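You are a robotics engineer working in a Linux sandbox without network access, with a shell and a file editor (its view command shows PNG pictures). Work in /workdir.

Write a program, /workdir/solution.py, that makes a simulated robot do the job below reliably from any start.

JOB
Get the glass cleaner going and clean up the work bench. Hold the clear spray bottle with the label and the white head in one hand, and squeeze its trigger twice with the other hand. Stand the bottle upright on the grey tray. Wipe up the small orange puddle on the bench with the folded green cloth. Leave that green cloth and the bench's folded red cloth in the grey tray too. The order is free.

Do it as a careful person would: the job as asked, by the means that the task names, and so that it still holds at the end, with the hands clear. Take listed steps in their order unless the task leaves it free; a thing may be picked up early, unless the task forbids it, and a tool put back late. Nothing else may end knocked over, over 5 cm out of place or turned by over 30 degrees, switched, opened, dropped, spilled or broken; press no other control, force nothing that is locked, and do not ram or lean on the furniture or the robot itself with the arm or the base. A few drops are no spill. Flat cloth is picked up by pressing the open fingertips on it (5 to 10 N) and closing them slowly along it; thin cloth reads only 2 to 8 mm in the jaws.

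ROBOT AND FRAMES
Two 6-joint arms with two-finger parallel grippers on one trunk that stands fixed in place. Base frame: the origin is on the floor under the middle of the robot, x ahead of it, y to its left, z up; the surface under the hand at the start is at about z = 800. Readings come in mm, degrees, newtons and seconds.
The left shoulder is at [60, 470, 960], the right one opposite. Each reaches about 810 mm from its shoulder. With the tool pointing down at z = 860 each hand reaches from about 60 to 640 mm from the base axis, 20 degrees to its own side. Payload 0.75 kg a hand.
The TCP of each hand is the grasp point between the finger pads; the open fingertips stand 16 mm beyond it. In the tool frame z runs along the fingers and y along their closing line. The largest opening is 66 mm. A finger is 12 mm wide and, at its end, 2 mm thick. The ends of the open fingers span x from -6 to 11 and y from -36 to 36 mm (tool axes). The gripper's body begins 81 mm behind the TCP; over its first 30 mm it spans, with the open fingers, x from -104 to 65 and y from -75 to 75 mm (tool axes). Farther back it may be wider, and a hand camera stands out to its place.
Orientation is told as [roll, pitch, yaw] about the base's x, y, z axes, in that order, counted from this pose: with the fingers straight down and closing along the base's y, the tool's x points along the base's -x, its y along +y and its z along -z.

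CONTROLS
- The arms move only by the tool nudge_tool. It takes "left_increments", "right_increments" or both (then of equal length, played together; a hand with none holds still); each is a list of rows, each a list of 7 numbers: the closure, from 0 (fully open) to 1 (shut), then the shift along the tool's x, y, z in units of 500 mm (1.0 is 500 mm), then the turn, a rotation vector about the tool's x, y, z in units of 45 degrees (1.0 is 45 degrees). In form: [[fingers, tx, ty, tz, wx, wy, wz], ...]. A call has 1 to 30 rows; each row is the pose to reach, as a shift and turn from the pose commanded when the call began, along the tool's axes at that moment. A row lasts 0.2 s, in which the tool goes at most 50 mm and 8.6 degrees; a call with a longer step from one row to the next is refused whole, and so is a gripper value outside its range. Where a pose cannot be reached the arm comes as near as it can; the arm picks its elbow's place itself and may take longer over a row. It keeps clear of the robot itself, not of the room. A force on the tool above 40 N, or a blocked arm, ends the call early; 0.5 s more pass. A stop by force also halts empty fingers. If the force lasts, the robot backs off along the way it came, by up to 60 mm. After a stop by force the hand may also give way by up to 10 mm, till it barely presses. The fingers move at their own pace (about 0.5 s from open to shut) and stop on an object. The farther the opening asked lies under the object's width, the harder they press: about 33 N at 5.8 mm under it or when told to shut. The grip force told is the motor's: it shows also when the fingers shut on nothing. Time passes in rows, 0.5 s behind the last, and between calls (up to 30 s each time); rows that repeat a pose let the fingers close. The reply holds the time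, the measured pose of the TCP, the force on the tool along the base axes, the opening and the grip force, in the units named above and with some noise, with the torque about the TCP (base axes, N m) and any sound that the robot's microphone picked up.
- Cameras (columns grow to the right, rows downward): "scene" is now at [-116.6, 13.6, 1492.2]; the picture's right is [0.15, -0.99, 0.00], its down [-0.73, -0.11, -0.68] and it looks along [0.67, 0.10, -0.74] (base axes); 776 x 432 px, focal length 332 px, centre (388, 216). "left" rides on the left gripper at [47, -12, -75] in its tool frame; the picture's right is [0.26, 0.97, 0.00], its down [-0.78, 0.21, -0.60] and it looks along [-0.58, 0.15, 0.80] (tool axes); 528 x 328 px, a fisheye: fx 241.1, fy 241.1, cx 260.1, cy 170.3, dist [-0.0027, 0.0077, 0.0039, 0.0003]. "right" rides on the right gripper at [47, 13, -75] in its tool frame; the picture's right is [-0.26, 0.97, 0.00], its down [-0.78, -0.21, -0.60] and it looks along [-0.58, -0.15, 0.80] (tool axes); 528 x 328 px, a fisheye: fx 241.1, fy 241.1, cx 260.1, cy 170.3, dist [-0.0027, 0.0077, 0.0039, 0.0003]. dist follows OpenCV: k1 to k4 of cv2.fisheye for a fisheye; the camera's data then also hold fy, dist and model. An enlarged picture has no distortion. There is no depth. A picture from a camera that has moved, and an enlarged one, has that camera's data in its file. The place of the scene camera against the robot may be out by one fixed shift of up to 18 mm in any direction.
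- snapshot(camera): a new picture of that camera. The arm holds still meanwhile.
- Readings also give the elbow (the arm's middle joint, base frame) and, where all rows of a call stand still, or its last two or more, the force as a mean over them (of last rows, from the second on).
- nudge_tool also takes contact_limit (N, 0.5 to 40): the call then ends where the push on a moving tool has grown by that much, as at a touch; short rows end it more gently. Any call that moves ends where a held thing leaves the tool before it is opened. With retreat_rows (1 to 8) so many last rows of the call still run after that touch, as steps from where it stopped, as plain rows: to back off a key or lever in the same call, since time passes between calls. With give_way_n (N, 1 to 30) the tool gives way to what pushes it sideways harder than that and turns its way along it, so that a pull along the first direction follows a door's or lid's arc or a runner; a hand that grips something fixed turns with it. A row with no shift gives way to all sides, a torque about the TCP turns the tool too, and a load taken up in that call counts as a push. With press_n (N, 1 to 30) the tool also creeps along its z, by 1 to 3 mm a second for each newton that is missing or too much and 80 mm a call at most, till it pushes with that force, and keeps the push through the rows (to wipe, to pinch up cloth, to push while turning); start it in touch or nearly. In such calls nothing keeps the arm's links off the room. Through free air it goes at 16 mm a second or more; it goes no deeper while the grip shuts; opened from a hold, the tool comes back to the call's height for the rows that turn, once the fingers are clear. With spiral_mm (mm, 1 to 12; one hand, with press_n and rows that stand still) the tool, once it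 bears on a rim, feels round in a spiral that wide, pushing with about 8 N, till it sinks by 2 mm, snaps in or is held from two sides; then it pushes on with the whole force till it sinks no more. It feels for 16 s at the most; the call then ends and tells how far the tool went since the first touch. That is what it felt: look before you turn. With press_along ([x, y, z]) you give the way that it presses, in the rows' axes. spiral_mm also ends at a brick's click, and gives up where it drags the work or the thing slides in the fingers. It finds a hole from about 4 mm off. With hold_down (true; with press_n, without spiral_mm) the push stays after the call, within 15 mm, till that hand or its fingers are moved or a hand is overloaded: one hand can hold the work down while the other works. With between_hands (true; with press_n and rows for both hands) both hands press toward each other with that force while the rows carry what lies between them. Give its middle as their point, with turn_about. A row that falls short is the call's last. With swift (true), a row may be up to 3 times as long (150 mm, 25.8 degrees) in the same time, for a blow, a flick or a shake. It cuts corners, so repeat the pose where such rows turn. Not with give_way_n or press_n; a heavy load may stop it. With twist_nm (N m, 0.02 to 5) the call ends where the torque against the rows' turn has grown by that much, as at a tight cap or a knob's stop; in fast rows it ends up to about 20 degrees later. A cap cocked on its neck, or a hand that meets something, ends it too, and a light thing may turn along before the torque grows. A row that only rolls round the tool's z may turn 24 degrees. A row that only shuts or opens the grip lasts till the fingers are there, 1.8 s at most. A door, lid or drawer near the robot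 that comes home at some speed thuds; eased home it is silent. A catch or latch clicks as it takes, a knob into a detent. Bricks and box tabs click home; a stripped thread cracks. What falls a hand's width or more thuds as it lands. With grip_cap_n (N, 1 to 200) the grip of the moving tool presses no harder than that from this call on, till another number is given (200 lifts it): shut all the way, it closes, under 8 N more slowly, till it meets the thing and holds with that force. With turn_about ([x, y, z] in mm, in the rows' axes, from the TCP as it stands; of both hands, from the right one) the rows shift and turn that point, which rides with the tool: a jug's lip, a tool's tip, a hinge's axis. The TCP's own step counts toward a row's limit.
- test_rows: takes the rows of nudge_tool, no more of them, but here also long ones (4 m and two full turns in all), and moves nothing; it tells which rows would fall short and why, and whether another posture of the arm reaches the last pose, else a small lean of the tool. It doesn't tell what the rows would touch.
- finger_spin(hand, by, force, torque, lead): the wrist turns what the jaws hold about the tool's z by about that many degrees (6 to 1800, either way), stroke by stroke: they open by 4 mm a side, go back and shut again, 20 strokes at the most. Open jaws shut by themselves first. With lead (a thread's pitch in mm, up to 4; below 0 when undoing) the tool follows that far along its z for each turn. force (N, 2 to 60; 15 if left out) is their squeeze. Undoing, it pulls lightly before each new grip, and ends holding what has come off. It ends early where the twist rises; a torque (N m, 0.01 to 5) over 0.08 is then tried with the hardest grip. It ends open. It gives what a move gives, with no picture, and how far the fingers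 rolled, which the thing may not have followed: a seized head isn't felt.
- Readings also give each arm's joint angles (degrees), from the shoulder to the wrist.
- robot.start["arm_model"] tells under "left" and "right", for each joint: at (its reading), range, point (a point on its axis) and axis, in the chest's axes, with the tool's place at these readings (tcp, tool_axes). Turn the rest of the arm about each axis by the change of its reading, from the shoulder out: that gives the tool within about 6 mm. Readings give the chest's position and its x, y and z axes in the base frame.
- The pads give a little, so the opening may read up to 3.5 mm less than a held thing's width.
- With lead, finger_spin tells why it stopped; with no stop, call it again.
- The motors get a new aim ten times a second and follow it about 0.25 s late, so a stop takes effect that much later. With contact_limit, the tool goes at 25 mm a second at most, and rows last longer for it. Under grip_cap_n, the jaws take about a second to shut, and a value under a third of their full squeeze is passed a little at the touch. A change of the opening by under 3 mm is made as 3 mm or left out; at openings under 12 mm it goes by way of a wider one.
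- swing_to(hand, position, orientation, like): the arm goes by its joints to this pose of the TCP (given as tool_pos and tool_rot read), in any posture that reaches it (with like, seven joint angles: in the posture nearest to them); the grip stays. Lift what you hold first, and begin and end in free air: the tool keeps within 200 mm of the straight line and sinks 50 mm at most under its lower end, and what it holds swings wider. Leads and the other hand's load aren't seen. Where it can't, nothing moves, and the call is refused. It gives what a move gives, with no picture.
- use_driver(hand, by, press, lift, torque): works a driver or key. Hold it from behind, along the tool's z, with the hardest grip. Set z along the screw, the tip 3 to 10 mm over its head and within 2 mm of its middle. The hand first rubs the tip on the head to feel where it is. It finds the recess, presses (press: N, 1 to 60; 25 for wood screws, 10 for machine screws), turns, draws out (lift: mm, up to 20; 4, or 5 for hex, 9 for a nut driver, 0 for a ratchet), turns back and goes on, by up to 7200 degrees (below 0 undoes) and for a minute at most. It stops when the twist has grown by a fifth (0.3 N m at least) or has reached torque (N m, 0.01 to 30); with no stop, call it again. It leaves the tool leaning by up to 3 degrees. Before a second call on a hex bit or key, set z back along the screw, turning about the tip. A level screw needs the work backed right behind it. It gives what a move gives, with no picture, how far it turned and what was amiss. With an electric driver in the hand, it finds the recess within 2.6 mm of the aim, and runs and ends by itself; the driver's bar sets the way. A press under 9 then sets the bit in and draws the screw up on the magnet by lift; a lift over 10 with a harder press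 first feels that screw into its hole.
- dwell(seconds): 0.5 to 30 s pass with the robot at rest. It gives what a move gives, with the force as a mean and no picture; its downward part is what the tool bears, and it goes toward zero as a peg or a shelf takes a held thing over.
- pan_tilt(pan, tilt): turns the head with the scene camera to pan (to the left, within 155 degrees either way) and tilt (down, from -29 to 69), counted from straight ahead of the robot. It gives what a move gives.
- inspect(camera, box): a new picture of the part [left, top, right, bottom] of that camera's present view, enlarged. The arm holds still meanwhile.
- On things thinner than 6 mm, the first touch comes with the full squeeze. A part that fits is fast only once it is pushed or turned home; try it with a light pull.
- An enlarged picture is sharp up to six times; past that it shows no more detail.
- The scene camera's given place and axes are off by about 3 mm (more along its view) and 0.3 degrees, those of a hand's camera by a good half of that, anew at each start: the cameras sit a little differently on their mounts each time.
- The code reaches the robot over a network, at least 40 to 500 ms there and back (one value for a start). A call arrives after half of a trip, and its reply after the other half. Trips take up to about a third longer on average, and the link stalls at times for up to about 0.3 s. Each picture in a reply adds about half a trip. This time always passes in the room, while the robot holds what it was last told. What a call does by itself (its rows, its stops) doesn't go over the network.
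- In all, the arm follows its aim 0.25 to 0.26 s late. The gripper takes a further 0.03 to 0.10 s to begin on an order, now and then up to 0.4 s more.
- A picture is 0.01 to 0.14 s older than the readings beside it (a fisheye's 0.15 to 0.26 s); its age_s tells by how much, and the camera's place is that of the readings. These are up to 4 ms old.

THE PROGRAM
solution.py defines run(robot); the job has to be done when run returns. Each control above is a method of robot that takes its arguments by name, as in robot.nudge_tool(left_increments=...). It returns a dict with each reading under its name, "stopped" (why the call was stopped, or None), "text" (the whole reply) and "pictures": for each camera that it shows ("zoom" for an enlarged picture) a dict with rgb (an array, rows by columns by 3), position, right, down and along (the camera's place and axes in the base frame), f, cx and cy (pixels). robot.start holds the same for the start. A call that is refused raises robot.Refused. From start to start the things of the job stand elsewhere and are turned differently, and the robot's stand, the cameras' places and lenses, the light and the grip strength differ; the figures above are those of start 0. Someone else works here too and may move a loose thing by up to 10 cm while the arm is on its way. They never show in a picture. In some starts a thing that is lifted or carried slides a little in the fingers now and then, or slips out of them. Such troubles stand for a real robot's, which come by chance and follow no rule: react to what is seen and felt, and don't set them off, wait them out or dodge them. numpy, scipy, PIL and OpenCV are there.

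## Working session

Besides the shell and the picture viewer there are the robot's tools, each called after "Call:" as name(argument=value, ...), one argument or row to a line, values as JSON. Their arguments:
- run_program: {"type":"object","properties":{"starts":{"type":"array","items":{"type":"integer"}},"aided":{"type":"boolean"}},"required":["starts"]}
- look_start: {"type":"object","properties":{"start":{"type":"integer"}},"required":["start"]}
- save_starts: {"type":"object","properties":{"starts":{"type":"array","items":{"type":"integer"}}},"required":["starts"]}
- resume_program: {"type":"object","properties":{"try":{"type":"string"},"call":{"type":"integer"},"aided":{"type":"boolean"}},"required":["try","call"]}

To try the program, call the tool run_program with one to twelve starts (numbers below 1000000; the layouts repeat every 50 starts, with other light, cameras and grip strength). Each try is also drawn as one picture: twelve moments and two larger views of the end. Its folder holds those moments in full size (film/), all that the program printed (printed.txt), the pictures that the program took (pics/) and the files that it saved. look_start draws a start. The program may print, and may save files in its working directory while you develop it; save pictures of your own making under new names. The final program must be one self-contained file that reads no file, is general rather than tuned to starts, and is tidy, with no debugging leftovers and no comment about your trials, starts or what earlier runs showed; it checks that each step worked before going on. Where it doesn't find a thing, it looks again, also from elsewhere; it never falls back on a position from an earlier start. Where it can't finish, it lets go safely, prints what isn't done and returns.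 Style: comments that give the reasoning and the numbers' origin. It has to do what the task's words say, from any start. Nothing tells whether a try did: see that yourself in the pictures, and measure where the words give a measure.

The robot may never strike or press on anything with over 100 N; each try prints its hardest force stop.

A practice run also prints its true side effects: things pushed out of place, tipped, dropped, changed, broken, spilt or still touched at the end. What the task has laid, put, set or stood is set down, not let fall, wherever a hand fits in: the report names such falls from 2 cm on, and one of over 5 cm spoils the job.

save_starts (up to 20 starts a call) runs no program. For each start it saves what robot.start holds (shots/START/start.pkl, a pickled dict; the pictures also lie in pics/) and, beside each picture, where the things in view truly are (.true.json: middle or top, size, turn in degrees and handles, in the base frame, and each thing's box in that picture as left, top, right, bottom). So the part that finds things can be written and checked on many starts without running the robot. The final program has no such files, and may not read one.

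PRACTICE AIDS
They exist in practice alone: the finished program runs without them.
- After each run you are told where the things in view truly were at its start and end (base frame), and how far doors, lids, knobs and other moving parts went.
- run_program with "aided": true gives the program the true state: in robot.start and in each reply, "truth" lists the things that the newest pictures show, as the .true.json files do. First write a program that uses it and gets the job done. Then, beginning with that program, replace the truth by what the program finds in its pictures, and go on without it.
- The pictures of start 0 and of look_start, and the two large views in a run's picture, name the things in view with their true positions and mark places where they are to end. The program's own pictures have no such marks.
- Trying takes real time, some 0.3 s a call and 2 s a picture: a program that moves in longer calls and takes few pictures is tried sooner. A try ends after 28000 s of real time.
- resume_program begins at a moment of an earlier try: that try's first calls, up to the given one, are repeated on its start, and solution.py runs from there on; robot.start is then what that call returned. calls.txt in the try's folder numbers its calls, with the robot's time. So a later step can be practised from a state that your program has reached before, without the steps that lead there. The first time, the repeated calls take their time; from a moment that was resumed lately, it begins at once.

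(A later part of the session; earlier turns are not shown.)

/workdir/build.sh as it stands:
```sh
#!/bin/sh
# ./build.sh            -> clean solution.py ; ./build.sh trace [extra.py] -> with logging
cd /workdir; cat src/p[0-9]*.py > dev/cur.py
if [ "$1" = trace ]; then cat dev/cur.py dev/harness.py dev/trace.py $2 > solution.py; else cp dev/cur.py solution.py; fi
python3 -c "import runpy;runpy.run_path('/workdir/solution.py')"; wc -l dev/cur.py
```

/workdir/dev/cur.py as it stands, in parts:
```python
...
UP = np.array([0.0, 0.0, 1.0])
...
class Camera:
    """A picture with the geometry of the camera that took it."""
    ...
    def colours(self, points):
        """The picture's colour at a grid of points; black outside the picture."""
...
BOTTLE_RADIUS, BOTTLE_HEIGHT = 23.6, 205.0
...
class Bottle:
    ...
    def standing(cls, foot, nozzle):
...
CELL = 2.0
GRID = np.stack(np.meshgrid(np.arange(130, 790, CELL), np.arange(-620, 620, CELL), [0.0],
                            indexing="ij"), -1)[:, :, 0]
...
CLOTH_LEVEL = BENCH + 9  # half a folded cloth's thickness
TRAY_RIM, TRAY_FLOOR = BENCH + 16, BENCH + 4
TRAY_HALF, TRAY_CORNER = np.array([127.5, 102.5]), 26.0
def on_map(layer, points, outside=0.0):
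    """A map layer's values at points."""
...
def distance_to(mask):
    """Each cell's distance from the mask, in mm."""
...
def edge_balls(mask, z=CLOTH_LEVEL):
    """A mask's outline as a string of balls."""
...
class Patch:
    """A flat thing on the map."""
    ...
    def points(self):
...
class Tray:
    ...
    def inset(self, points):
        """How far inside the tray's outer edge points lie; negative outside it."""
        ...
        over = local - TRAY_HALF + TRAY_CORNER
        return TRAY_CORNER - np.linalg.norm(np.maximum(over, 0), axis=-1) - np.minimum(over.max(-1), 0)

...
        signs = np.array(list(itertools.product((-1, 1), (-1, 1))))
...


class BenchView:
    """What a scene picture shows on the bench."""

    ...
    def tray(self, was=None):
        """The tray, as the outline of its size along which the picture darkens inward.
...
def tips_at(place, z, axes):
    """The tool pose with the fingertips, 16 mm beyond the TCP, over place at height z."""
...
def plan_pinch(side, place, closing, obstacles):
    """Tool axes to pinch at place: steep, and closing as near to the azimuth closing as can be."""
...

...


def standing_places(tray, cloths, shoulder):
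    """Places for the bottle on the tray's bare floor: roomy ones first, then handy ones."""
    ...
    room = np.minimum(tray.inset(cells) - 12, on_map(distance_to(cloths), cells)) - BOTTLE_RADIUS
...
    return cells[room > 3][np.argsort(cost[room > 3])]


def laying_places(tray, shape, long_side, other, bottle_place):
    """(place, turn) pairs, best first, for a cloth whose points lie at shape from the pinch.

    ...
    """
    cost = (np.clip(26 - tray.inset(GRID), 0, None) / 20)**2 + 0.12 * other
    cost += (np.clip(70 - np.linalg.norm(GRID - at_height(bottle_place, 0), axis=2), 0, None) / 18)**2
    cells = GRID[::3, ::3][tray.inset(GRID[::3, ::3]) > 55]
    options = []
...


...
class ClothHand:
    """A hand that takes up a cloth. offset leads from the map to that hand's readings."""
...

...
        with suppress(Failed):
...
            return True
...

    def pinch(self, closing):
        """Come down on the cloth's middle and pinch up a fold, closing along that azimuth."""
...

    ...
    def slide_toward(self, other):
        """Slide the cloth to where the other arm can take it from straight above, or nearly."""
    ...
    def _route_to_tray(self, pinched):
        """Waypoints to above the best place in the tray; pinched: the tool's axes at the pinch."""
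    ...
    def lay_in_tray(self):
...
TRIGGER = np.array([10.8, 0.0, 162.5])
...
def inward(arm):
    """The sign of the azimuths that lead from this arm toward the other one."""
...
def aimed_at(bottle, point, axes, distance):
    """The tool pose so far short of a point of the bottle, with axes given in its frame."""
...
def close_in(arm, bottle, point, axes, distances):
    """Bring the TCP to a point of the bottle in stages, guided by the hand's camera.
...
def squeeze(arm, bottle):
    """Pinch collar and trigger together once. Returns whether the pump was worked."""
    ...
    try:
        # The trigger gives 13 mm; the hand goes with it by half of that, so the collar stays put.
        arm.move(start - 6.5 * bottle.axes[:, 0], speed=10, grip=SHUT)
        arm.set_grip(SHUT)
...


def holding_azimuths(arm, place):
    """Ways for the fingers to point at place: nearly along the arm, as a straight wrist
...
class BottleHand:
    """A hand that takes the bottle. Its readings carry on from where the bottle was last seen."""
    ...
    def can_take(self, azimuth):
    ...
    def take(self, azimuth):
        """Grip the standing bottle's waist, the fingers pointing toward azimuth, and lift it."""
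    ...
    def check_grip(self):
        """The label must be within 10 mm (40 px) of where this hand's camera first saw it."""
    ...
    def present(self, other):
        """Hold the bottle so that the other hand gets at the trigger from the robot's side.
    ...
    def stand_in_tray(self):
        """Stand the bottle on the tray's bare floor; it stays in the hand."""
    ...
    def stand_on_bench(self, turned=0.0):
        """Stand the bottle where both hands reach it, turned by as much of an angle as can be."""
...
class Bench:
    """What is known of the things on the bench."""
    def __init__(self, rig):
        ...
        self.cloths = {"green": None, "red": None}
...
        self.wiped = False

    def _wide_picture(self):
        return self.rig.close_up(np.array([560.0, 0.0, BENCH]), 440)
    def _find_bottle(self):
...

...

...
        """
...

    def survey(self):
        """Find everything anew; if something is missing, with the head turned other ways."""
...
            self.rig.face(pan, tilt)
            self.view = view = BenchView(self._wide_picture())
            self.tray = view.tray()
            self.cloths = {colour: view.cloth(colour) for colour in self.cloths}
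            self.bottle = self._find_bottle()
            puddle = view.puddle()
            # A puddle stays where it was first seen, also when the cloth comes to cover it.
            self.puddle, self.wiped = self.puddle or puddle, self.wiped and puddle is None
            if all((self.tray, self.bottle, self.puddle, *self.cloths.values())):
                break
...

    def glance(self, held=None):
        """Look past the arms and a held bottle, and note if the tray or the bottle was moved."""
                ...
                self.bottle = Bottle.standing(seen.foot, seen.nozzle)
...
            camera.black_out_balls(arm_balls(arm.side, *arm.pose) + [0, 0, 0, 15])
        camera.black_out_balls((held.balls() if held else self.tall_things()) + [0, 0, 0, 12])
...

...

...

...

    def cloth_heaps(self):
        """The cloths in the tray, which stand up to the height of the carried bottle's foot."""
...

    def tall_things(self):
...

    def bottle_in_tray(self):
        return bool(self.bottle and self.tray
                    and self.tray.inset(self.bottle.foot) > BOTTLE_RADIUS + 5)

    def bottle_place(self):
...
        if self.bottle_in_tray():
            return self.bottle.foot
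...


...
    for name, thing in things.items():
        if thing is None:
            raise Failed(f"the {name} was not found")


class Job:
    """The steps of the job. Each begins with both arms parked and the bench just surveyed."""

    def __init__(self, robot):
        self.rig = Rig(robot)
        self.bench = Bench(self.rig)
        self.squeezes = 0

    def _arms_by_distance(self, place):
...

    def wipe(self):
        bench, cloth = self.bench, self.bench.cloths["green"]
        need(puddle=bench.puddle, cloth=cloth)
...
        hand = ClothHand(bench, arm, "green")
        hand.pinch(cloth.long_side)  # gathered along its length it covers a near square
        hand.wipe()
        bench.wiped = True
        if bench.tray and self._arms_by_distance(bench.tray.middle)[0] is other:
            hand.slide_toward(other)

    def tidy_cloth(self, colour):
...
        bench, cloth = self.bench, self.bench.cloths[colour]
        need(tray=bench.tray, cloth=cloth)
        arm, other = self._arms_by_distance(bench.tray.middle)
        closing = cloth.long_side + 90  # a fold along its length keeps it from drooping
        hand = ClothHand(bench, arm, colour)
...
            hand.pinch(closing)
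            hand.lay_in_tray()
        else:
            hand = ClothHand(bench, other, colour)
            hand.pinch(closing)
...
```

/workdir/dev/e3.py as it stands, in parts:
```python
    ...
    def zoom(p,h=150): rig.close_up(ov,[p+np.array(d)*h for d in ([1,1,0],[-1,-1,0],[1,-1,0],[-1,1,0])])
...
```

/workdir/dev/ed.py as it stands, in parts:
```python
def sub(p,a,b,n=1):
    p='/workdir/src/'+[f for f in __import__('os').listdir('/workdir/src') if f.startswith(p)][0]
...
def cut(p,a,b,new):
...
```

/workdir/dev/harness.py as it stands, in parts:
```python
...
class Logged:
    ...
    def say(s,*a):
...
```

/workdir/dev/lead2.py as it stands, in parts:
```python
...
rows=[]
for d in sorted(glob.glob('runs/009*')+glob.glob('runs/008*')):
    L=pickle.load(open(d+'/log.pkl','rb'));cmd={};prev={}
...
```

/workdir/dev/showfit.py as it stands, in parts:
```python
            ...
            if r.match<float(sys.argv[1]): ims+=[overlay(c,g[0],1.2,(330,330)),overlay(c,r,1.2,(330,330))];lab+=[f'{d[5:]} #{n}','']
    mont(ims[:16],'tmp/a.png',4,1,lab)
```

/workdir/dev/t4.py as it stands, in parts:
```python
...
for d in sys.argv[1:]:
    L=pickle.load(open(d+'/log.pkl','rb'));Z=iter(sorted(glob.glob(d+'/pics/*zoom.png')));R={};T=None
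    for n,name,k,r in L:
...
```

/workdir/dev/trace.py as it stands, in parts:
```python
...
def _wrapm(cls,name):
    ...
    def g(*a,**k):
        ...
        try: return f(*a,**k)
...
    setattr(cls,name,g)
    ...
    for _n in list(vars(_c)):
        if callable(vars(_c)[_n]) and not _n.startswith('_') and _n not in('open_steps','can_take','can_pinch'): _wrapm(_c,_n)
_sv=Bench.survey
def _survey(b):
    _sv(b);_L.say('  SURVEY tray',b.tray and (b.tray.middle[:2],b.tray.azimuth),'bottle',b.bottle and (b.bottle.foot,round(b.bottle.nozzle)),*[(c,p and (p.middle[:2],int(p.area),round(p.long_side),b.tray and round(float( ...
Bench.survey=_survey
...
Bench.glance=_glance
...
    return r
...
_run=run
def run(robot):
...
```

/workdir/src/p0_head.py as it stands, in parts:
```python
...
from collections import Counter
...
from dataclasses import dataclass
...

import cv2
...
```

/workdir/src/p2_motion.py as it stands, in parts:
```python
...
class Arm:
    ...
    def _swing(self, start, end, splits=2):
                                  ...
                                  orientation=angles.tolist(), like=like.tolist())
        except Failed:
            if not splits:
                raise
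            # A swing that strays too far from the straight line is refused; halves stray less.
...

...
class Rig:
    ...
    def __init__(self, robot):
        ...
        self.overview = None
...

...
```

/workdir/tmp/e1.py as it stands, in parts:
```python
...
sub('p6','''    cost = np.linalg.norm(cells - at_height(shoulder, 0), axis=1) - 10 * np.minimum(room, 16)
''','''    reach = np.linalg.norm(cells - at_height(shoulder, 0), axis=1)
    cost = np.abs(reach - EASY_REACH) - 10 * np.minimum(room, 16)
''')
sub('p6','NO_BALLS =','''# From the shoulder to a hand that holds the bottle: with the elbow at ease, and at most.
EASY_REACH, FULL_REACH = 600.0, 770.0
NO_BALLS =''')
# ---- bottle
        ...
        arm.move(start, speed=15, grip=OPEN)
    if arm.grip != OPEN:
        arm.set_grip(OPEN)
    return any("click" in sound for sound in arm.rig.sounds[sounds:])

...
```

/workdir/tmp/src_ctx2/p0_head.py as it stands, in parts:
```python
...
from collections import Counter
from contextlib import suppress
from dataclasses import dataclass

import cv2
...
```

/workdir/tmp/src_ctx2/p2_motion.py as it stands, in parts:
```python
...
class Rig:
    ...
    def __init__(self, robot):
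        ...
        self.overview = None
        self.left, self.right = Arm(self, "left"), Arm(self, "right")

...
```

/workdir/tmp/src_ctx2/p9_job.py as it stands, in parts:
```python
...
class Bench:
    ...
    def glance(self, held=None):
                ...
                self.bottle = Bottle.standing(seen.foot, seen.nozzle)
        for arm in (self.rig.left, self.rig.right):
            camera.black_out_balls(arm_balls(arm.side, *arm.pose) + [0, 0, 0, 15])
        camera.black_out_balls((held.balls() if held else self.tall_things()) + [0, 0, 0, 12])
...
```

```bash
cd /workdir && grep -c "through(" src/p1* src/p2* src/p6* src/p8* && grep -n "check_grip\|pinch_spot\|resting" src/* | cut -c1-120 && cat > tmp/e2.py <<'EOF'
import sys; sys.path.insert(0,'dev')
from ed import *
sub('p8','''    with suppress(Failed):
        # The trigger gives''','''    try:
        # The trigger gives''')
sub('p8','''    if arm.grip != OPEN:
        arm.set_grip(OPEN)
    return any''','''    except Failed:
        arm.set_grip(OPEN)
    return any''')
sub('p9','''        self.wiped = False

''','''        self.stowed = {"green": False, "red": False}
        self.wiped = False

''')
cut('p9','    def survey(self):','    def glance(','''    def _lies_well(self, colour):
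        """Whether the cloth is in the tray and leaves room for the bottle.

        A laid cloth's edges stand some 25 mm high, and a corner may stick out over the rim.
        """
        outside = self.tray.inset(self.view.cloth(colour, BENCH + 25).points) < 0
        room = on_map(distance_to(self.cloths[colour].mask), self.bottle_place())
        return (outside.mean() < 0.5 and outside.sum() * CELL**2 < 1200
                and (self.bottle_in_tray() or room > BOTTLE_RADIUS))

    def survey(self):
        """Find everything anew; if something is missing, with the head turned other ways."""
        for pan, tilt in ((0, 50), (25, 42), (-25, 58), (5, 46)):
            self.rig.face(pan, tilt)
            self.view = view = BenchView(self._wide_picture())
            self.tray = view.tray()
            self.cloths = {colour: view.cloth(colour) for colour in self.cloths}
            self.bottle = self._find_bottle()
            puddle = view.puddle()
            # A puddle stays where it was first seen, also when the cloth comes to cover it.
            self.puddle, self.wiped = self.puddle or puddle, self.wiped and puddle is None
            if all((self.tray, self.bottle, self.puddle, *self.cloths.values())):
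                break
        # A cloth that has vanished under the other one is still where it was.
        self.stowed.update({colour: self._lies_well(colour)
                            for colour, cloth in self.cloths.items() if cloth and self.tray})

''')
cut('p9','    def cloth_cells(self','    def cloth_heaps(','''    def cloth_cells(self):
        return np.any([NO_CELLS, *(cloth.mask for cloth in self.cloths.values() if cloth)], axis=0)

    def cells_to_spare(self, colour):
        """Where the other cloth lies in the tray, or will lie if it gets the best place."""
        other = "red" if colour == "green" else "green"
        cloth = self.cloths[other]
        if cloth is None or self.stowed[other]:
            return NO_CELLS if cloth is None else cloth.mask
        place, angle = laying_places(self.tray, (cloth.points - cloth.middle)[::13],
                                     cloth.long_side, NO_CELLS, self.bottle_place())[0]
        return on_map(cloth.mask, cloth.middle + (GRID - place) @ turn("z", angle))

''')
cut('p9','    def bottle_in_tray(self)','class Job:','''    def bottle_in_tray(self):
        return bool(self.bottle and self.tray
                    and self.tray.inset(self.bottle.foot) > BOTTLE_RADIUS + 5)

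    def bottle_place(self):
        """Where the bottle stands in the tray, or else the corner to keep free for it: one that
        a hand comes to at ease and without passing over the cloths."""
        if self.bottle_in_tray():
            return self.bottle.foot
        corners = [min(self.tray.corners(48), key=lambda corner: apart(corner, shoulder))
                   for shoulder in SHOULDERS.values()]
        return min(zip(corners, SHOULDERS.values()), key=lambda pair: strain(*pair))[0]


''')
sub('p5','''class BenchView:''','''    def corners(self, inset):
        signs = np.array(list(itertools.product((-1, 1), (-1, 1))))
        return self.middle + (signs * (TRAY_HALF - inset)) @ turn("z", self.azimuth)[:, :2].T


class BenchView:''')
sub('p5','''over.max(-1), 0)


    def corners''','''over.max(-1), 0)

    def corners''')
sub('p5','CLOTH_LEVEL =','NO_CELLS = np.zeros(GRID.shape[:2], bool)\nCLOTH_LEVEL =')
sub('p6','''# From the shoulder to a hand that holds the bottle: with the elbow at ease, and at most.
EASY_REACH, FULL_REACH = 600.0, 770.0
''','')
sub('p6','''def standing_places(''','''def strain(places, shoulder):
    """How awkward places are for an arm that holds the bottle: its elbow is half bent with the
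    hand 600 mm out, and straight at 770."""
    reach = np.linalg.norm((places - shoulder)[..., :2], axis=-1)
    return np.abs(reach - 600) + 1000 * (reach > 770)


def standing_places(''')
sub('p6','''    reach = np.linalg.norm(cells - at_height(shoulder, 0), axis=1)
    cost = np.abs(reach - EASY_REACH) - 10 * np.minimum(room, 16)
''','''    cost = strain(cells, shoulder) - 10 * np.minimum(room, 16)
''')
cut('p9','class Job:',None,'''def need(**things):
    for name, thing in things.items():
        if thing is None:
            raise Failed(f"the {name} was not found")


class Job:
    """The steps of the job. Each begins with both arms parked and the bench just surveyed."""

    def __init__(self, robot):
        self.rig = Rig(robot)
        self.bench = Bench(self.rig)
        self.squeezes = 0

    def _arms_by_distance(self, place):
        return sorted(self.rig.arms, key=lambda arm: apart(place, SHOULDERS[arm.side]))

    def wipe(self):
        bench, cloth = self.bench, self.bench.cloths["green"]
        need(puddle=bench.puddle, cloth=cloth)
        arm, other = self._arms_by_distance((bench.puddle.middle + cloth.middle) / 2)
        hand = ClothHand(bench, arm, "green")
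        hand.pinch(cloth.long_side)  # gathered along its length it covers a near square
        hand.wipe()
        bench.wiped = True
        if bench.tray and self._arms_by_distance(bench.tray.middle)[0] is other:
            hand.slide_toward(other)

    def tidy_cloth(self, colour):
        """Lay the cloth in the tray, or first slide it to the arm on the tray's side."""
        bench, cloth = self.bench, self.bench.cloths[colour]
        need(tray=bench.tray, cloth=cloth)
        arm, other = self._arms_by_distance(bench.tray.middle)
        closing = cloth.long_side + 90  # a fold along its length keeps it from drooping
        hand = ClothHand(bench, arm, colour)
        if hand.can_pinch(closing):
            hand.pinch(closing)
            hand.lay_in_tray()
        else:
            hand = ClothHand(bench, other, colour)
            hand.pinch(closing)
            hand.slide_toward(arm)

    def _grips(self, options):
        """Those of the (arm, azimuth) options with which the bottle can be taken."""
        return [(arm, azimuth) for arm, azimuth in options
                if BottleHand(self.bench, arm).can_take(azimuth)]

    def _grips_to_carry(self, goal):
        """Grips from any side, first those of the arm that is better placed for the goal."""
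        arms = sorted(self.rig.arms, key=lambda arm: strain(goal, SHOULDERS[arm.side]))
        return self._grips((arm, azimuth) for arm in arms
                           for azimuth in holding_azimuths(arm, self.bench.bottle.foot))

    @contextmanager
    def _holding(self, grips):
        """Take the bottle with the first of grips; after a failure, stand it on the bench."""
        if not grips:
            raise Failed("no hand gets at the bottle")
        arm, azimuth = grips[0]
        hand = BottleHand(self.bench, arm)
        try:
            hand.take(azimuth)
            yield hand
        except Failed:
            if hand.holds:
                hand.stand_on_bench()
            raise

    def _squeeze_twice(self, hand, other):
        axes = hand.present(other)
        try:
            other.travel(*aimed_at(hand.bottle, TRIGGER, axes, 110), -1)
            hand.check_grip()
            seen = close_in(other, hand.bottle, TRIGGER, axes, (110, 62, 32))
            while self.squeezes < 2:
                seen = close_in(other, seen, TRIGGER, axes, (0,))
                hand.check_grip()
                if not squeeze(other, seen):
                    raise Failed("the trigger did not click")
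                self.squeezes += 1
        finally:
            other.withdraw()

    def prime(self):
        """Squeeze the trigger and go on to the tray. The bottle has to be held from behind, to
        leave the trigger free; if it cannot be, it is first moved and turned."""
        bottle = self.bench.bottle
        need(bottle=bottle)
        arm, other = self._arms_by_distance(-bottle.axes[:, 0])
        grips = self._grips((arm, bottle.nozzle + inward(arm) * off) for off in (5, -5, 15, -15, 25))
        if grips:
            with self._holding(grips) as hand:
                self._squeeze_twice(hand, other)
                need(tray=self.bench.tray)
                hand.stand_in_tray()
        else:
            with self._holding(self._grips_to_carry(bottle.foot)) as hand:
                hand.stand_on_bench(turned=wrap(75 * inward(arm) - bottle.nozzle))

    def tidy_bottle(self):
        need(bottle=self.bench.bottle, tray=self.bench.tray)
        with self._holding(self._grips_to_carry(self.bench.bottle_place())) as hand:
            hand.stand_in_tray()

    def open_steps(self):
        """What is still to do, in the order to do it. The thin red cloth goes in before the
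        thick green one, and the bottle last, so that no cloth has to be laid beside it."""
        bench = self.bench
        steps = [("wiping up the puddle", bench.wiped, self.wipe),
                 *((f"laying the {colour} cloth in the tray", bench.stowed[colour],
                    partial(self.tidy_cloth, colour)) for colour in ("red", "green")),
                 ("squeezing the trigger twice", self.squeezes == 2, self.prime),
                 ("standing the bottle in the tray", bench.bottle_in_tray(), self.tidy_bottle)]
        return {name: step for name, done, step in steps if not done}

    def clear_and_survey(self):
        for arm in self.rig.arms:
            # A stop on the way out, as when a cloth drops from the opening fingers, is no
            # reason to give up; the third one is.
            for _ in range(2):
                with suppress(Failed):
                    arm.withdraw()
            arm.withdraw()
        self.bench.survey()

    def work(self):
        """Do the first open step until the survey shows it done, six times at most, and so on."""
        attempts = Counter()
        while True:
            self.clear_and_survey()
            steps = self.open_steps()
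            name = next((name for name in steps if attempts[name] < 6), None)
            if name is None:
                return
            attempts[name] += 1
            try:
                steps[name]()
            except Exception as failure:  # whatever it was, the hands must set down and let go
                print(f"{name}: {failure}")


def run(robot):
    job = Job(robot)
    try:
        job.work()
    except Failed as failure:
        print(f"Not done: clearing the hands and checking the bench ({failure})")
    left = job.open_steps()
    print("Not done: " + ", ".join(left) if left else "All steps are done.")
''')
sub('p9','for arm in (self.rig.left, self.rig.right):\n            camera','for arm in self.rig.arms:\n            camera')
sub('p2','self.left, self.right = Arm(self, "left"), Arm(self, "right")','self.arms = [Arm(self, side) for side in SHOULDERS]')
sub('p0','from contextlib import suppress\nfrom dataclasses import dataclass\n','from contextlib import contextmanager, suppress\nfrom dataclasses import dataclass\nfrom functools import partial\n')
sub('p7','    def pinch(self, closing):','''    def can_pinch(self, closing):
        """Whether this hand gets at the cloth, even if it is 20 mm farther than on the map."""
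        outward = heading(bearing(self.spot - SHOULDERS[self.arm.side]))
        with suppress(Failed):
            plan_pinch(self.arm.side, self.spot + 20 * outward, closing, self.bench.tall_things())
            return True
        return False

    def pinch(self, closing):''')
s=open('dev/trace.py').read()
s=s.replace("and _n!='open_steps'","and _n not in('open_steps','can_take','can_pinch')").replace("except Failed as e: _L.say(f'! {name}: {e}');raise","except Exception as e: _L.say(f'! {name}: {e}', '' if isinstance(e,Failed) else __import__('traceback').format_exc());raise").replace("'wiped',b.wiped)","'wiped',b.wiped,b.stowed)")
s=s.replace("_run=run","""_mt=cv2.matchTemplate
def _mt2(a,b,m):
    r=_mt(a,b,m)
    if m==cv2.TM_CCOEFF_NORMED: _L.say('    label',round(float(r.max()),2),cv2.minMaxLoc(r)[3])
    return r
cv2.matchTemplate=_mt2
_rt=ClothHand._route_to_tray
def _rt2(h,p):
    r=_rt(h,p);e=r[-1];_L.say('    LAY',h.colour,(e[0]+16*e[1][:,2]-h.offset)[:2],'long',round((h.cloth.long_side+bearing(e[1][:,1])-bearing(p[:,1]))%180));return r
ClothHand._route_to_tray=_rt2
_run=run""")
open('dev/trace.py','w').write(s)
EOF
python3 tmp/e2.py && ./build.sh trace && cat shots/3/pics/000_scene.true.json | head -c 1500
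```

```text
src/p1_geom.py:1
src/p2_motion.py:3
src/p6_plan.py:1
src/p8_hold.py:1
src/p2_motion.py:26:        self.resting = False  # whether the hand has borne down since its last free move
src/p2_motion.py:116:        before, self.resting = self._joints(*self.pose), False
src/p2_motion.py:191:            self.resting = call > 0 and height - self.position[2] < 2.5
src/p2_motion.py:192:            if self.resting:
src/p2_motion.py:199:            if self.width > ONE_LAYER and not self.resting:
src/p6_plan.py:74:def pinch_spot(cloth, tray):
src/p7_cloth.py:15:        self.spot = pinch_spot(self.cloth, bench.tray)
src/p8_hold.py:162:    def check_grip(self):
1678 dev/cur.py
{"time_s": 0.0, "things": [{"name": "labelled spray bottle", "centre": [480.0, 100.0, 882.0], "size": [48.0, 47.0, 164.0], "yaw": -90.0, "tilt": 0, "foot_top_z": [800.0, 964.0], "box": [348, 122, 369, 168]}, {"name": "labelled spray trigger", "centre": [480.0, 125.0, 974.0], "handles": [[480.0, 131.0, 966.0]], "moves": "turns", "axis": [-1.0, 0.0, 0.0], "pivot": [480.0, 121.0, 991.0], "now": -0.0, "shut_open": [0.0, 22.0], "box": [341, 109, 348, 120]}, {"name": "tray", "centre": [334.0, 257.0, 808.0], "size": [255.0, 205.0, 16.0], "yaw": 2.0, "tilt": 0, "foot_top_z": [800.0, 816.0], "box": [242, 163, 338, 247]}, {"name": "cleaning cloth", "centre": [504.0, -53.0, 809.0], "corners": [[566.0, -144.0, 805.0], [561.0, 46.0, 802.0], [429.0, 31.0, 810.0], [447.0, -149.0, 820.0]], "top_z": 829.0, "own_corners": [[445.0, 46.0, 802.0], [444.0, 30.0, 807.0], [429.0, 31.0, 810.0], [454.0, 42.0, 816.0]], "lies_open": 0.29, "box": [380, 138, 454, 176]}, {"name": "cleaning cloth", "centre": [569.0, 219.0, 806.0], "corners": [[642.0, 272.0, 803.0], [516.0, 291.0, 802.0], [499.0, 170.0, 818.0], [621.0, 150.0, 801.0]],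 "top_z": 827.0, "own_corners": [[516.0, 291.0, 802.0], [512.0, 280.0, 802.0], [512.0, 282.0, 806.0], [521.0, 289.0, 807.0]], "lies_open": 0.27, "box": [295, 120, 348, 155]}, {"name": "labelled spray head", "centre": [480.0, 106.0, 906.0], "size": [64.0, 28.0, 197.0], "yaw": -90.0, "tilt": 0, "foot_top_z": [808.0, 1005.0], "box": [338, 99, 367, 142]}]}
```

```bash
cd /workdir && python3 - <<'EOF'
import sys; sys.path.insert(0,'dev')
from ed import *
sub('p9','''        arm, other = self._arms_by_distance(-bottle.axes[:, 0])
        grips = self._grips((arm, bottle.nozzle + inward(arm) * off) for off in (5, -5, 15, -15, 25))
''','''        left, right = self.rig.arms
        arm, other = (right, left) if bottle.nozzle >= 0 else (left, right)
        grips = self._grips((arm, bottle.nozzle + inward(arm) * askew)
                            for askew in (5, -5, 15, -15, 25))
''')
EOF
./build.sh trace; cat > dev/t5.py <<'EOF'
# offline: planned cloth layout
import sys,glob,types,time; sys.path.insert(0,'dev')
from cur import *
from u import *
from mont import mont
np.set_printoptions(suppress=True,precision=0)
ims=[];lab=[]
for d in sorted(glob.glob('runs/009*')+glob.glob('runs/008_start[368]')+['runs/007_start19']):
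    v=BenchView(Camera(load(sorted(glob.glob(d+'/pics/*zoom.png'))[0])))
    b=Bench(None);b.view=v;b.tray=v.tray();b.cloths={c:v.cloth(c) for c in b.cloths}
    r=b.cloths['red'].middle;b.bottle=Bottle.standing([r[0]-89,r[1]-119,800],90)
    g=b.cloths['green'];b.cloths['green']=Patch(on_map(g.mask,GRID+[155,-45,0]))
    im=v.camera.colours(GRID+BENCH*UP)[:,:,::-1].copy();o=d[5:]
    for c,col in (('red',(0,0,255)),('green',(0,255,0))):
        arm=types.SimpleNamespace(side='left');h=ClothHand(b,arm,c);cl=h.cloth
        A=plan_pinch('left',h.spot,cl.long_side+90,b.tall_things());p=tips_at(h.spot,CLOTH_LEVEL,A)[0]
        h.edge=edge_balls(cl.mask)[::2];h.edge[:,:3]=(h.edge[:,:3]-p)@A;h.edge[:,1]*=1-30/np.ptp(h.edge[:,1])
        arm.pose=(p+111*UP,A);t=time.time()
        R=h._route_to_tray(A);e=R[-1];pl=at_height(e[0]+16*e[1][:,2],0);ang=bearing(e[1][:,1])-bearing(A[:,1])
        loc=(GRID-pl)@turn('z',ang);ac=(cl.points@A[:,1]);k=20/np.ptp(ac);loc=loc+(loc@A[:,1])[...,None]*A[:,1]*k/(1-k)
        m=on_map(cl.mask,h.spot+loc);b.cloths[c]=Patch(m);b.stowed[c]=True
        cv2.drawContours(im,cv2.findContours(m.astype(np.uint8),cv2.RETR_LIST,cv2.CHAIN_APPROX_NONE)[0],-1,col,1)
        o+=f' | {c} turn {wrap(ang):.0f} dip {np.degrees(np.arcsin(-A[2,2])):.0f}>{np.degrees(np.arcsin(-e[1][2,2])):.0f} n{len(R)} {time.time()-t:.1f}s'
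    print(o,'overlap',(b.cloths['red'].mask&b.cloths['green'].mask).sum()*4)
    c=((b.bottle_place()-GRID[0,0])[:2]/2).astype(int);cv2.circle(im,(c[1],c[0]),12,(255,255,255),1)
    c=((b.tray.middle-GRID[0,0])[:2]/2).astype(int);im=np.pad(im,((40,40),(40,40),(0,0)))
    ims.append(im[c[0]-45:c[0]+125,c[1]-45:c[1]+125][::-1,::-1].copy());lab.append(d[9:])
mont(ims,'tmp/a.png',6,1,lab)
EOF
python3 dev/t5.py
```

```text
1680 dev/cur.py
007_start19 | red turn -82 dip 85>90 n1 0.1s | green turn 87 dip 80>80 n2 0.1s overlap 8260
008_start3 | red turn 10 dip 90>90 n1 0.1s | green turn -2 dip 90>90 n2 0.1s overlap 8804
008_start6 | red turn -82 dip 90>90 n2 0.1s | green turn 88 dip 90>90 n1 0.1s overlap 8192
008_start8 | red turn -1 dip 70>70 n1 0.1s | green turn 80 dip 60>60 n2 0.1s overlap 8796
009_start10 | red turn 74 dip 70>70 n1 0.1s | green turn 63 dip 55>55 n2 0.1s overlap 9128
009_start11 | red turn 6 dip 70>70 n1 0.1s | green turn -4 dip 55>55 n2 0.1s overlap 9352
009_start12 | red turn 13 dip 70>70 n1 0.1s | green turn 3 dip 60>60 n2 0.1s overlap 7652
009_start13 | red turn 14 dip 70>70 n1 0.1s | green turn 3 dip 55>55 n2 0.1s overlap 7588
009_start14 | red turn 2 dip 70>70 n1 0.1s | green turn -9 dip 55>55 n2 0.1s overlap 10688
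009_start15 | red turn -87 dip 85>90 n1 0.1s | green turn 83 dip 80>80 n2 0.1s overlap 8672
009_start16 | red turn -10 dip 80>80 n1 0.1s | green turn -20 dip 80>80 n2 0.1s overlap 8208
009_start17 | red turn 11 dip 85>90 n1 0.1s | green turn 1 dip 80>80 n2 0.1s overlap 8112
009_start18 | red turn -4 dip 65>65 n1 0.1s | green turn 75 dip 55>55 n2 0.1s overlap 10660
009_start50 | red turn -93 dip 75>75 n1 0.1s | green turn 77 dip 65>65 n2 0.1s overlap 8744
009_start51 | red turn 3 dip 70>70 n1 0.1s | green turn -8 dip 55>55 n2 0.1s overlap 10836
009_start9 | red turn -77 dip 90>90 n1 0.1s | green turn -86 dip 90>90 n1 0.1s overlap 9576
```

View /workdir/tmp/a.png

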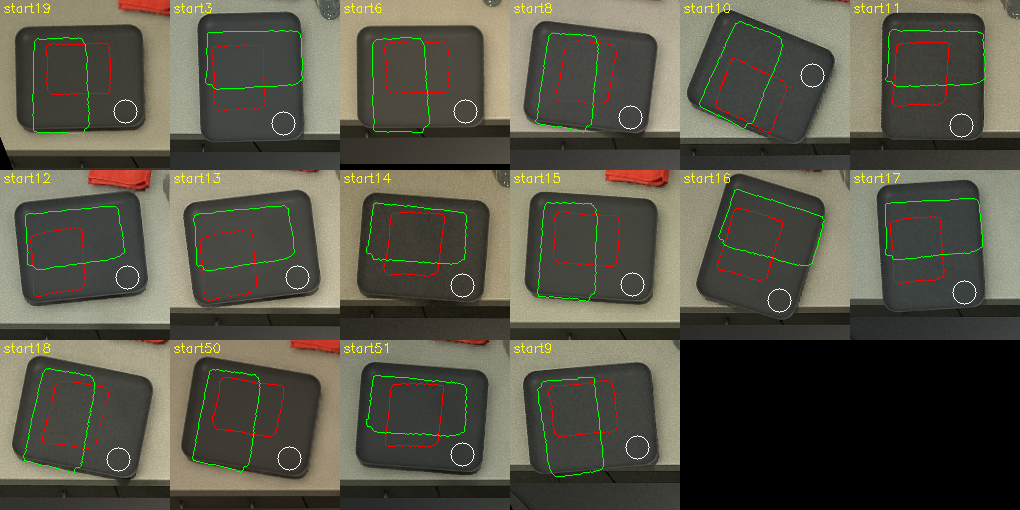

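```bash
cd /workdir && python3 - <<'EOF'
import sys; sys.path.insert(0,'dev')
from ed import *
cut('p6','    cost = (np.clip(26 - tray.inset','    cells = GRID[::3, ::3][tray','''    from_bottle = np.linalg.norm(GRID - at_height(bottle_place, 0), axis=2)
    cost = (np.clip(22 - tray.inset(GRID), 0, None) / 20)**2 + 0.35 * other
    cost += (np.clip(64 - from_bottle, 0, None) / 12)**2
''')
EOF
./build.sh trace; python3 dev/t5.py | cut -c5-120
```

```text
1681 dev/cur.py
start19 | red turn 98 dip 85>nan n1 0.1s | green turn 87 dip 80>80 n2 0.1s overlap 308
start3 | red turn 10 dip 90>90 n1 0.1s | green turn -2 dip 90>90 n2 0.1s overlap 1384
start6 | red turn -82 dip 90>90 n2 0.1s | green turn 88 dip 90>90 n1 0.1s overlap 220
start8 | red turn 89 dip 70>70 n2 0.1s | green turn 80 dip 60>60 n2 0.1s overlap 24
start10 | red turn 74 dip 70>70 n1 0.1s | green turn 63 dip 55>55 n2 0.1s overlap 932
start11 | red turn 6 dip 70>70 n1 0.1s | green turn -4 dip 55>55 n2 0.1s overlap 1016
start12 | red turn 103 dip 70>70 n2 0.1s | green turn 93 dip 60>60 n2 0.1s overlap 124
start13 | red turn 104 dip 70>70 n2 0.1s | green turn 93 dip 55>55 n2 0.1s overlap 356
start14 | red turn 92 dip 70>70 n2 0.1s | green turn 81 dip 55>55 n2 0.1s overlap 568
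start15 | red turn -87 dip 85>90 n1 0.1s | green turn 83 dip 80>80 n2 0.1s overlap 684
start16 | red turn -10 dip 80>80 n1 0.1s | green turn -20 dip 80>80 n2 0.1s overlap 864
start17 | red turn 11 dip 85>90 n1 0.1s | green turn 1 dip 80>80 n2 0.1s overlap 856
start18 | red turn -94 dip 65>65 n1 0.1s | green turn 75 dip 55>55 n2 0.1s overlap 716
start50 | red turn 87 dip 75>75 n1 0.1s | green turn 77 dip 65>65 n2 0.1s overlap 524
start51 | red turn -87 dip 70>70 n2 0.1s | green turn 82 dip 55>55 n2 0.1s overlap 560
start9 | red turn 103 dip 90>90 n1 0.1s | green turn -86 dip 90>90 n1 0.1s overlap 852/workdir/dev/t5.py:23: RuntimeWarning: invalid value encountered in arcsin
  o+=f' | {c} turn {wrap(ang):.0f} dip {np.degrees(np.arcsin(-A[2,2])):.0f}>{np.degrees(np.arcsin(-e[1][2,2])):.0f} n{len(R)} {time.time()-t:.1f}s'
```

View /workdir/tmp/a.png

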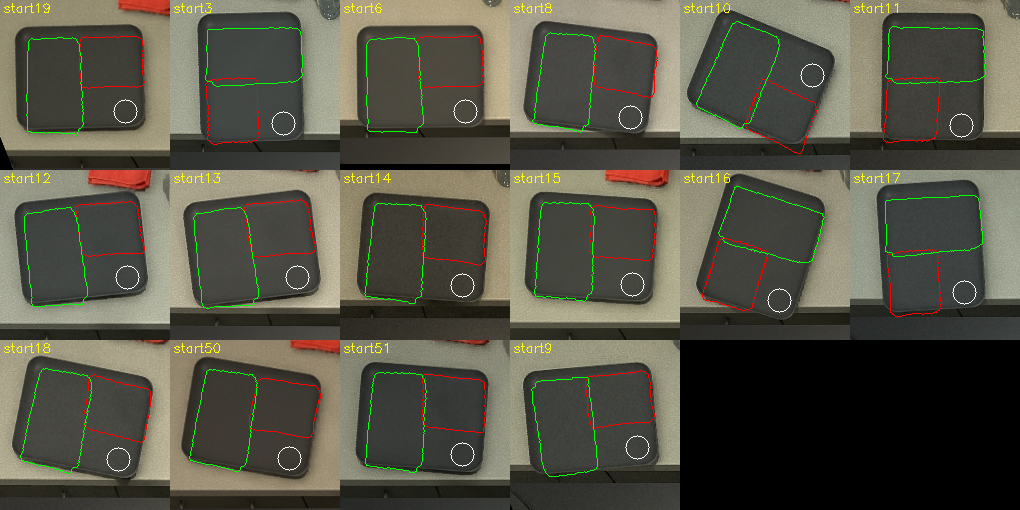

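```bash
cd /workdir && python3 - <<'EOF'
import sys; sys.path.insert(0,'dev')
from ed import *
sub('p6','(np.clip(22 - tray.inset(GRID), 0, None) / 20)**2 + 0.35 * other','(np.clip(30 - tray.inset(GRID), 0, None) / 24)**2 + 0.3 * other')
EOF
./build.sh trace; python3 dev/t5.py 2>/dev/null| cut -c5-120
```

```text
1681 dev/cur.py
start19 | red turn -82 dip 85>90 n1 0.1s | green turn 87 dip 80>80 n2 0.1s overlap 1444
start3 | red turn 10 dip 90>90 n1 0.1s | green turn -2 dip 90>90 n2 0.1s overlap 2632
start6 | red turn -82 dip 90>90 n2 0.1s | green turn 88 dip 90>90 n1 0.1s overlap 1956
start8 | red turn 89 dip 70>70 n2 0.1s | green turn 80 dip 60>60 n2 0.1s overlap 1000
start10 | red turn 74 dip 70>70 n1 0.1s | green turn 63 dip 55>55 n2 0.1s overlap 1760
start11 | red turn 6 dip 70>70 n1 0.1s | green turn -4 dip 55>55 n2 0.1s overlap 2264
start12 | red turn -77 dip 70>70 n1 0.1s | green turn 93 dip 60>60 n2 0.1s overlap 1984
start13 | red turn -76 dip 70>70 n1 0.1s | green turn 93 dip 55>55 n2 0.1s overlap 1528
start14 | red turn 92 dip 70>70 n2 0.1s | green turn 81 dip 55>55 n2 0.1s overlap 1816
start15 | red turn 93 dip 85>90 n1 0.1s | green turn 83 dip 80>80 n2 0.1s overlap 1944
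start16 | red turn -10 dip 80>80 n1 0.1s | green turn -20 dip 80>80 n2 0.1s overlap 3384
start17 | red turn 11 dip 85>90 n1 0.1s | green turn 1 dip 80>80 n2 0.1s overlap 2060
start18 | red turn -94 dip 65>65 n1 0.1s | green turn 75 dip 55>55 n2 0.1s overlap 1988
start50 | red turn 87 dip 75>75 n1 0.1s | green turn 77 dip 65>65 n2 0.1s overlap 1740
start51 | red turn -87 dip 70>70 n1 0.1s | green turn 82 dip 55>55 n2 0.1s overlap 2476
start9 | red turn -77 dip 90>90 n2 0.1s | green turn 94 dip 90>90 n1 0.1s overlap 1808
```

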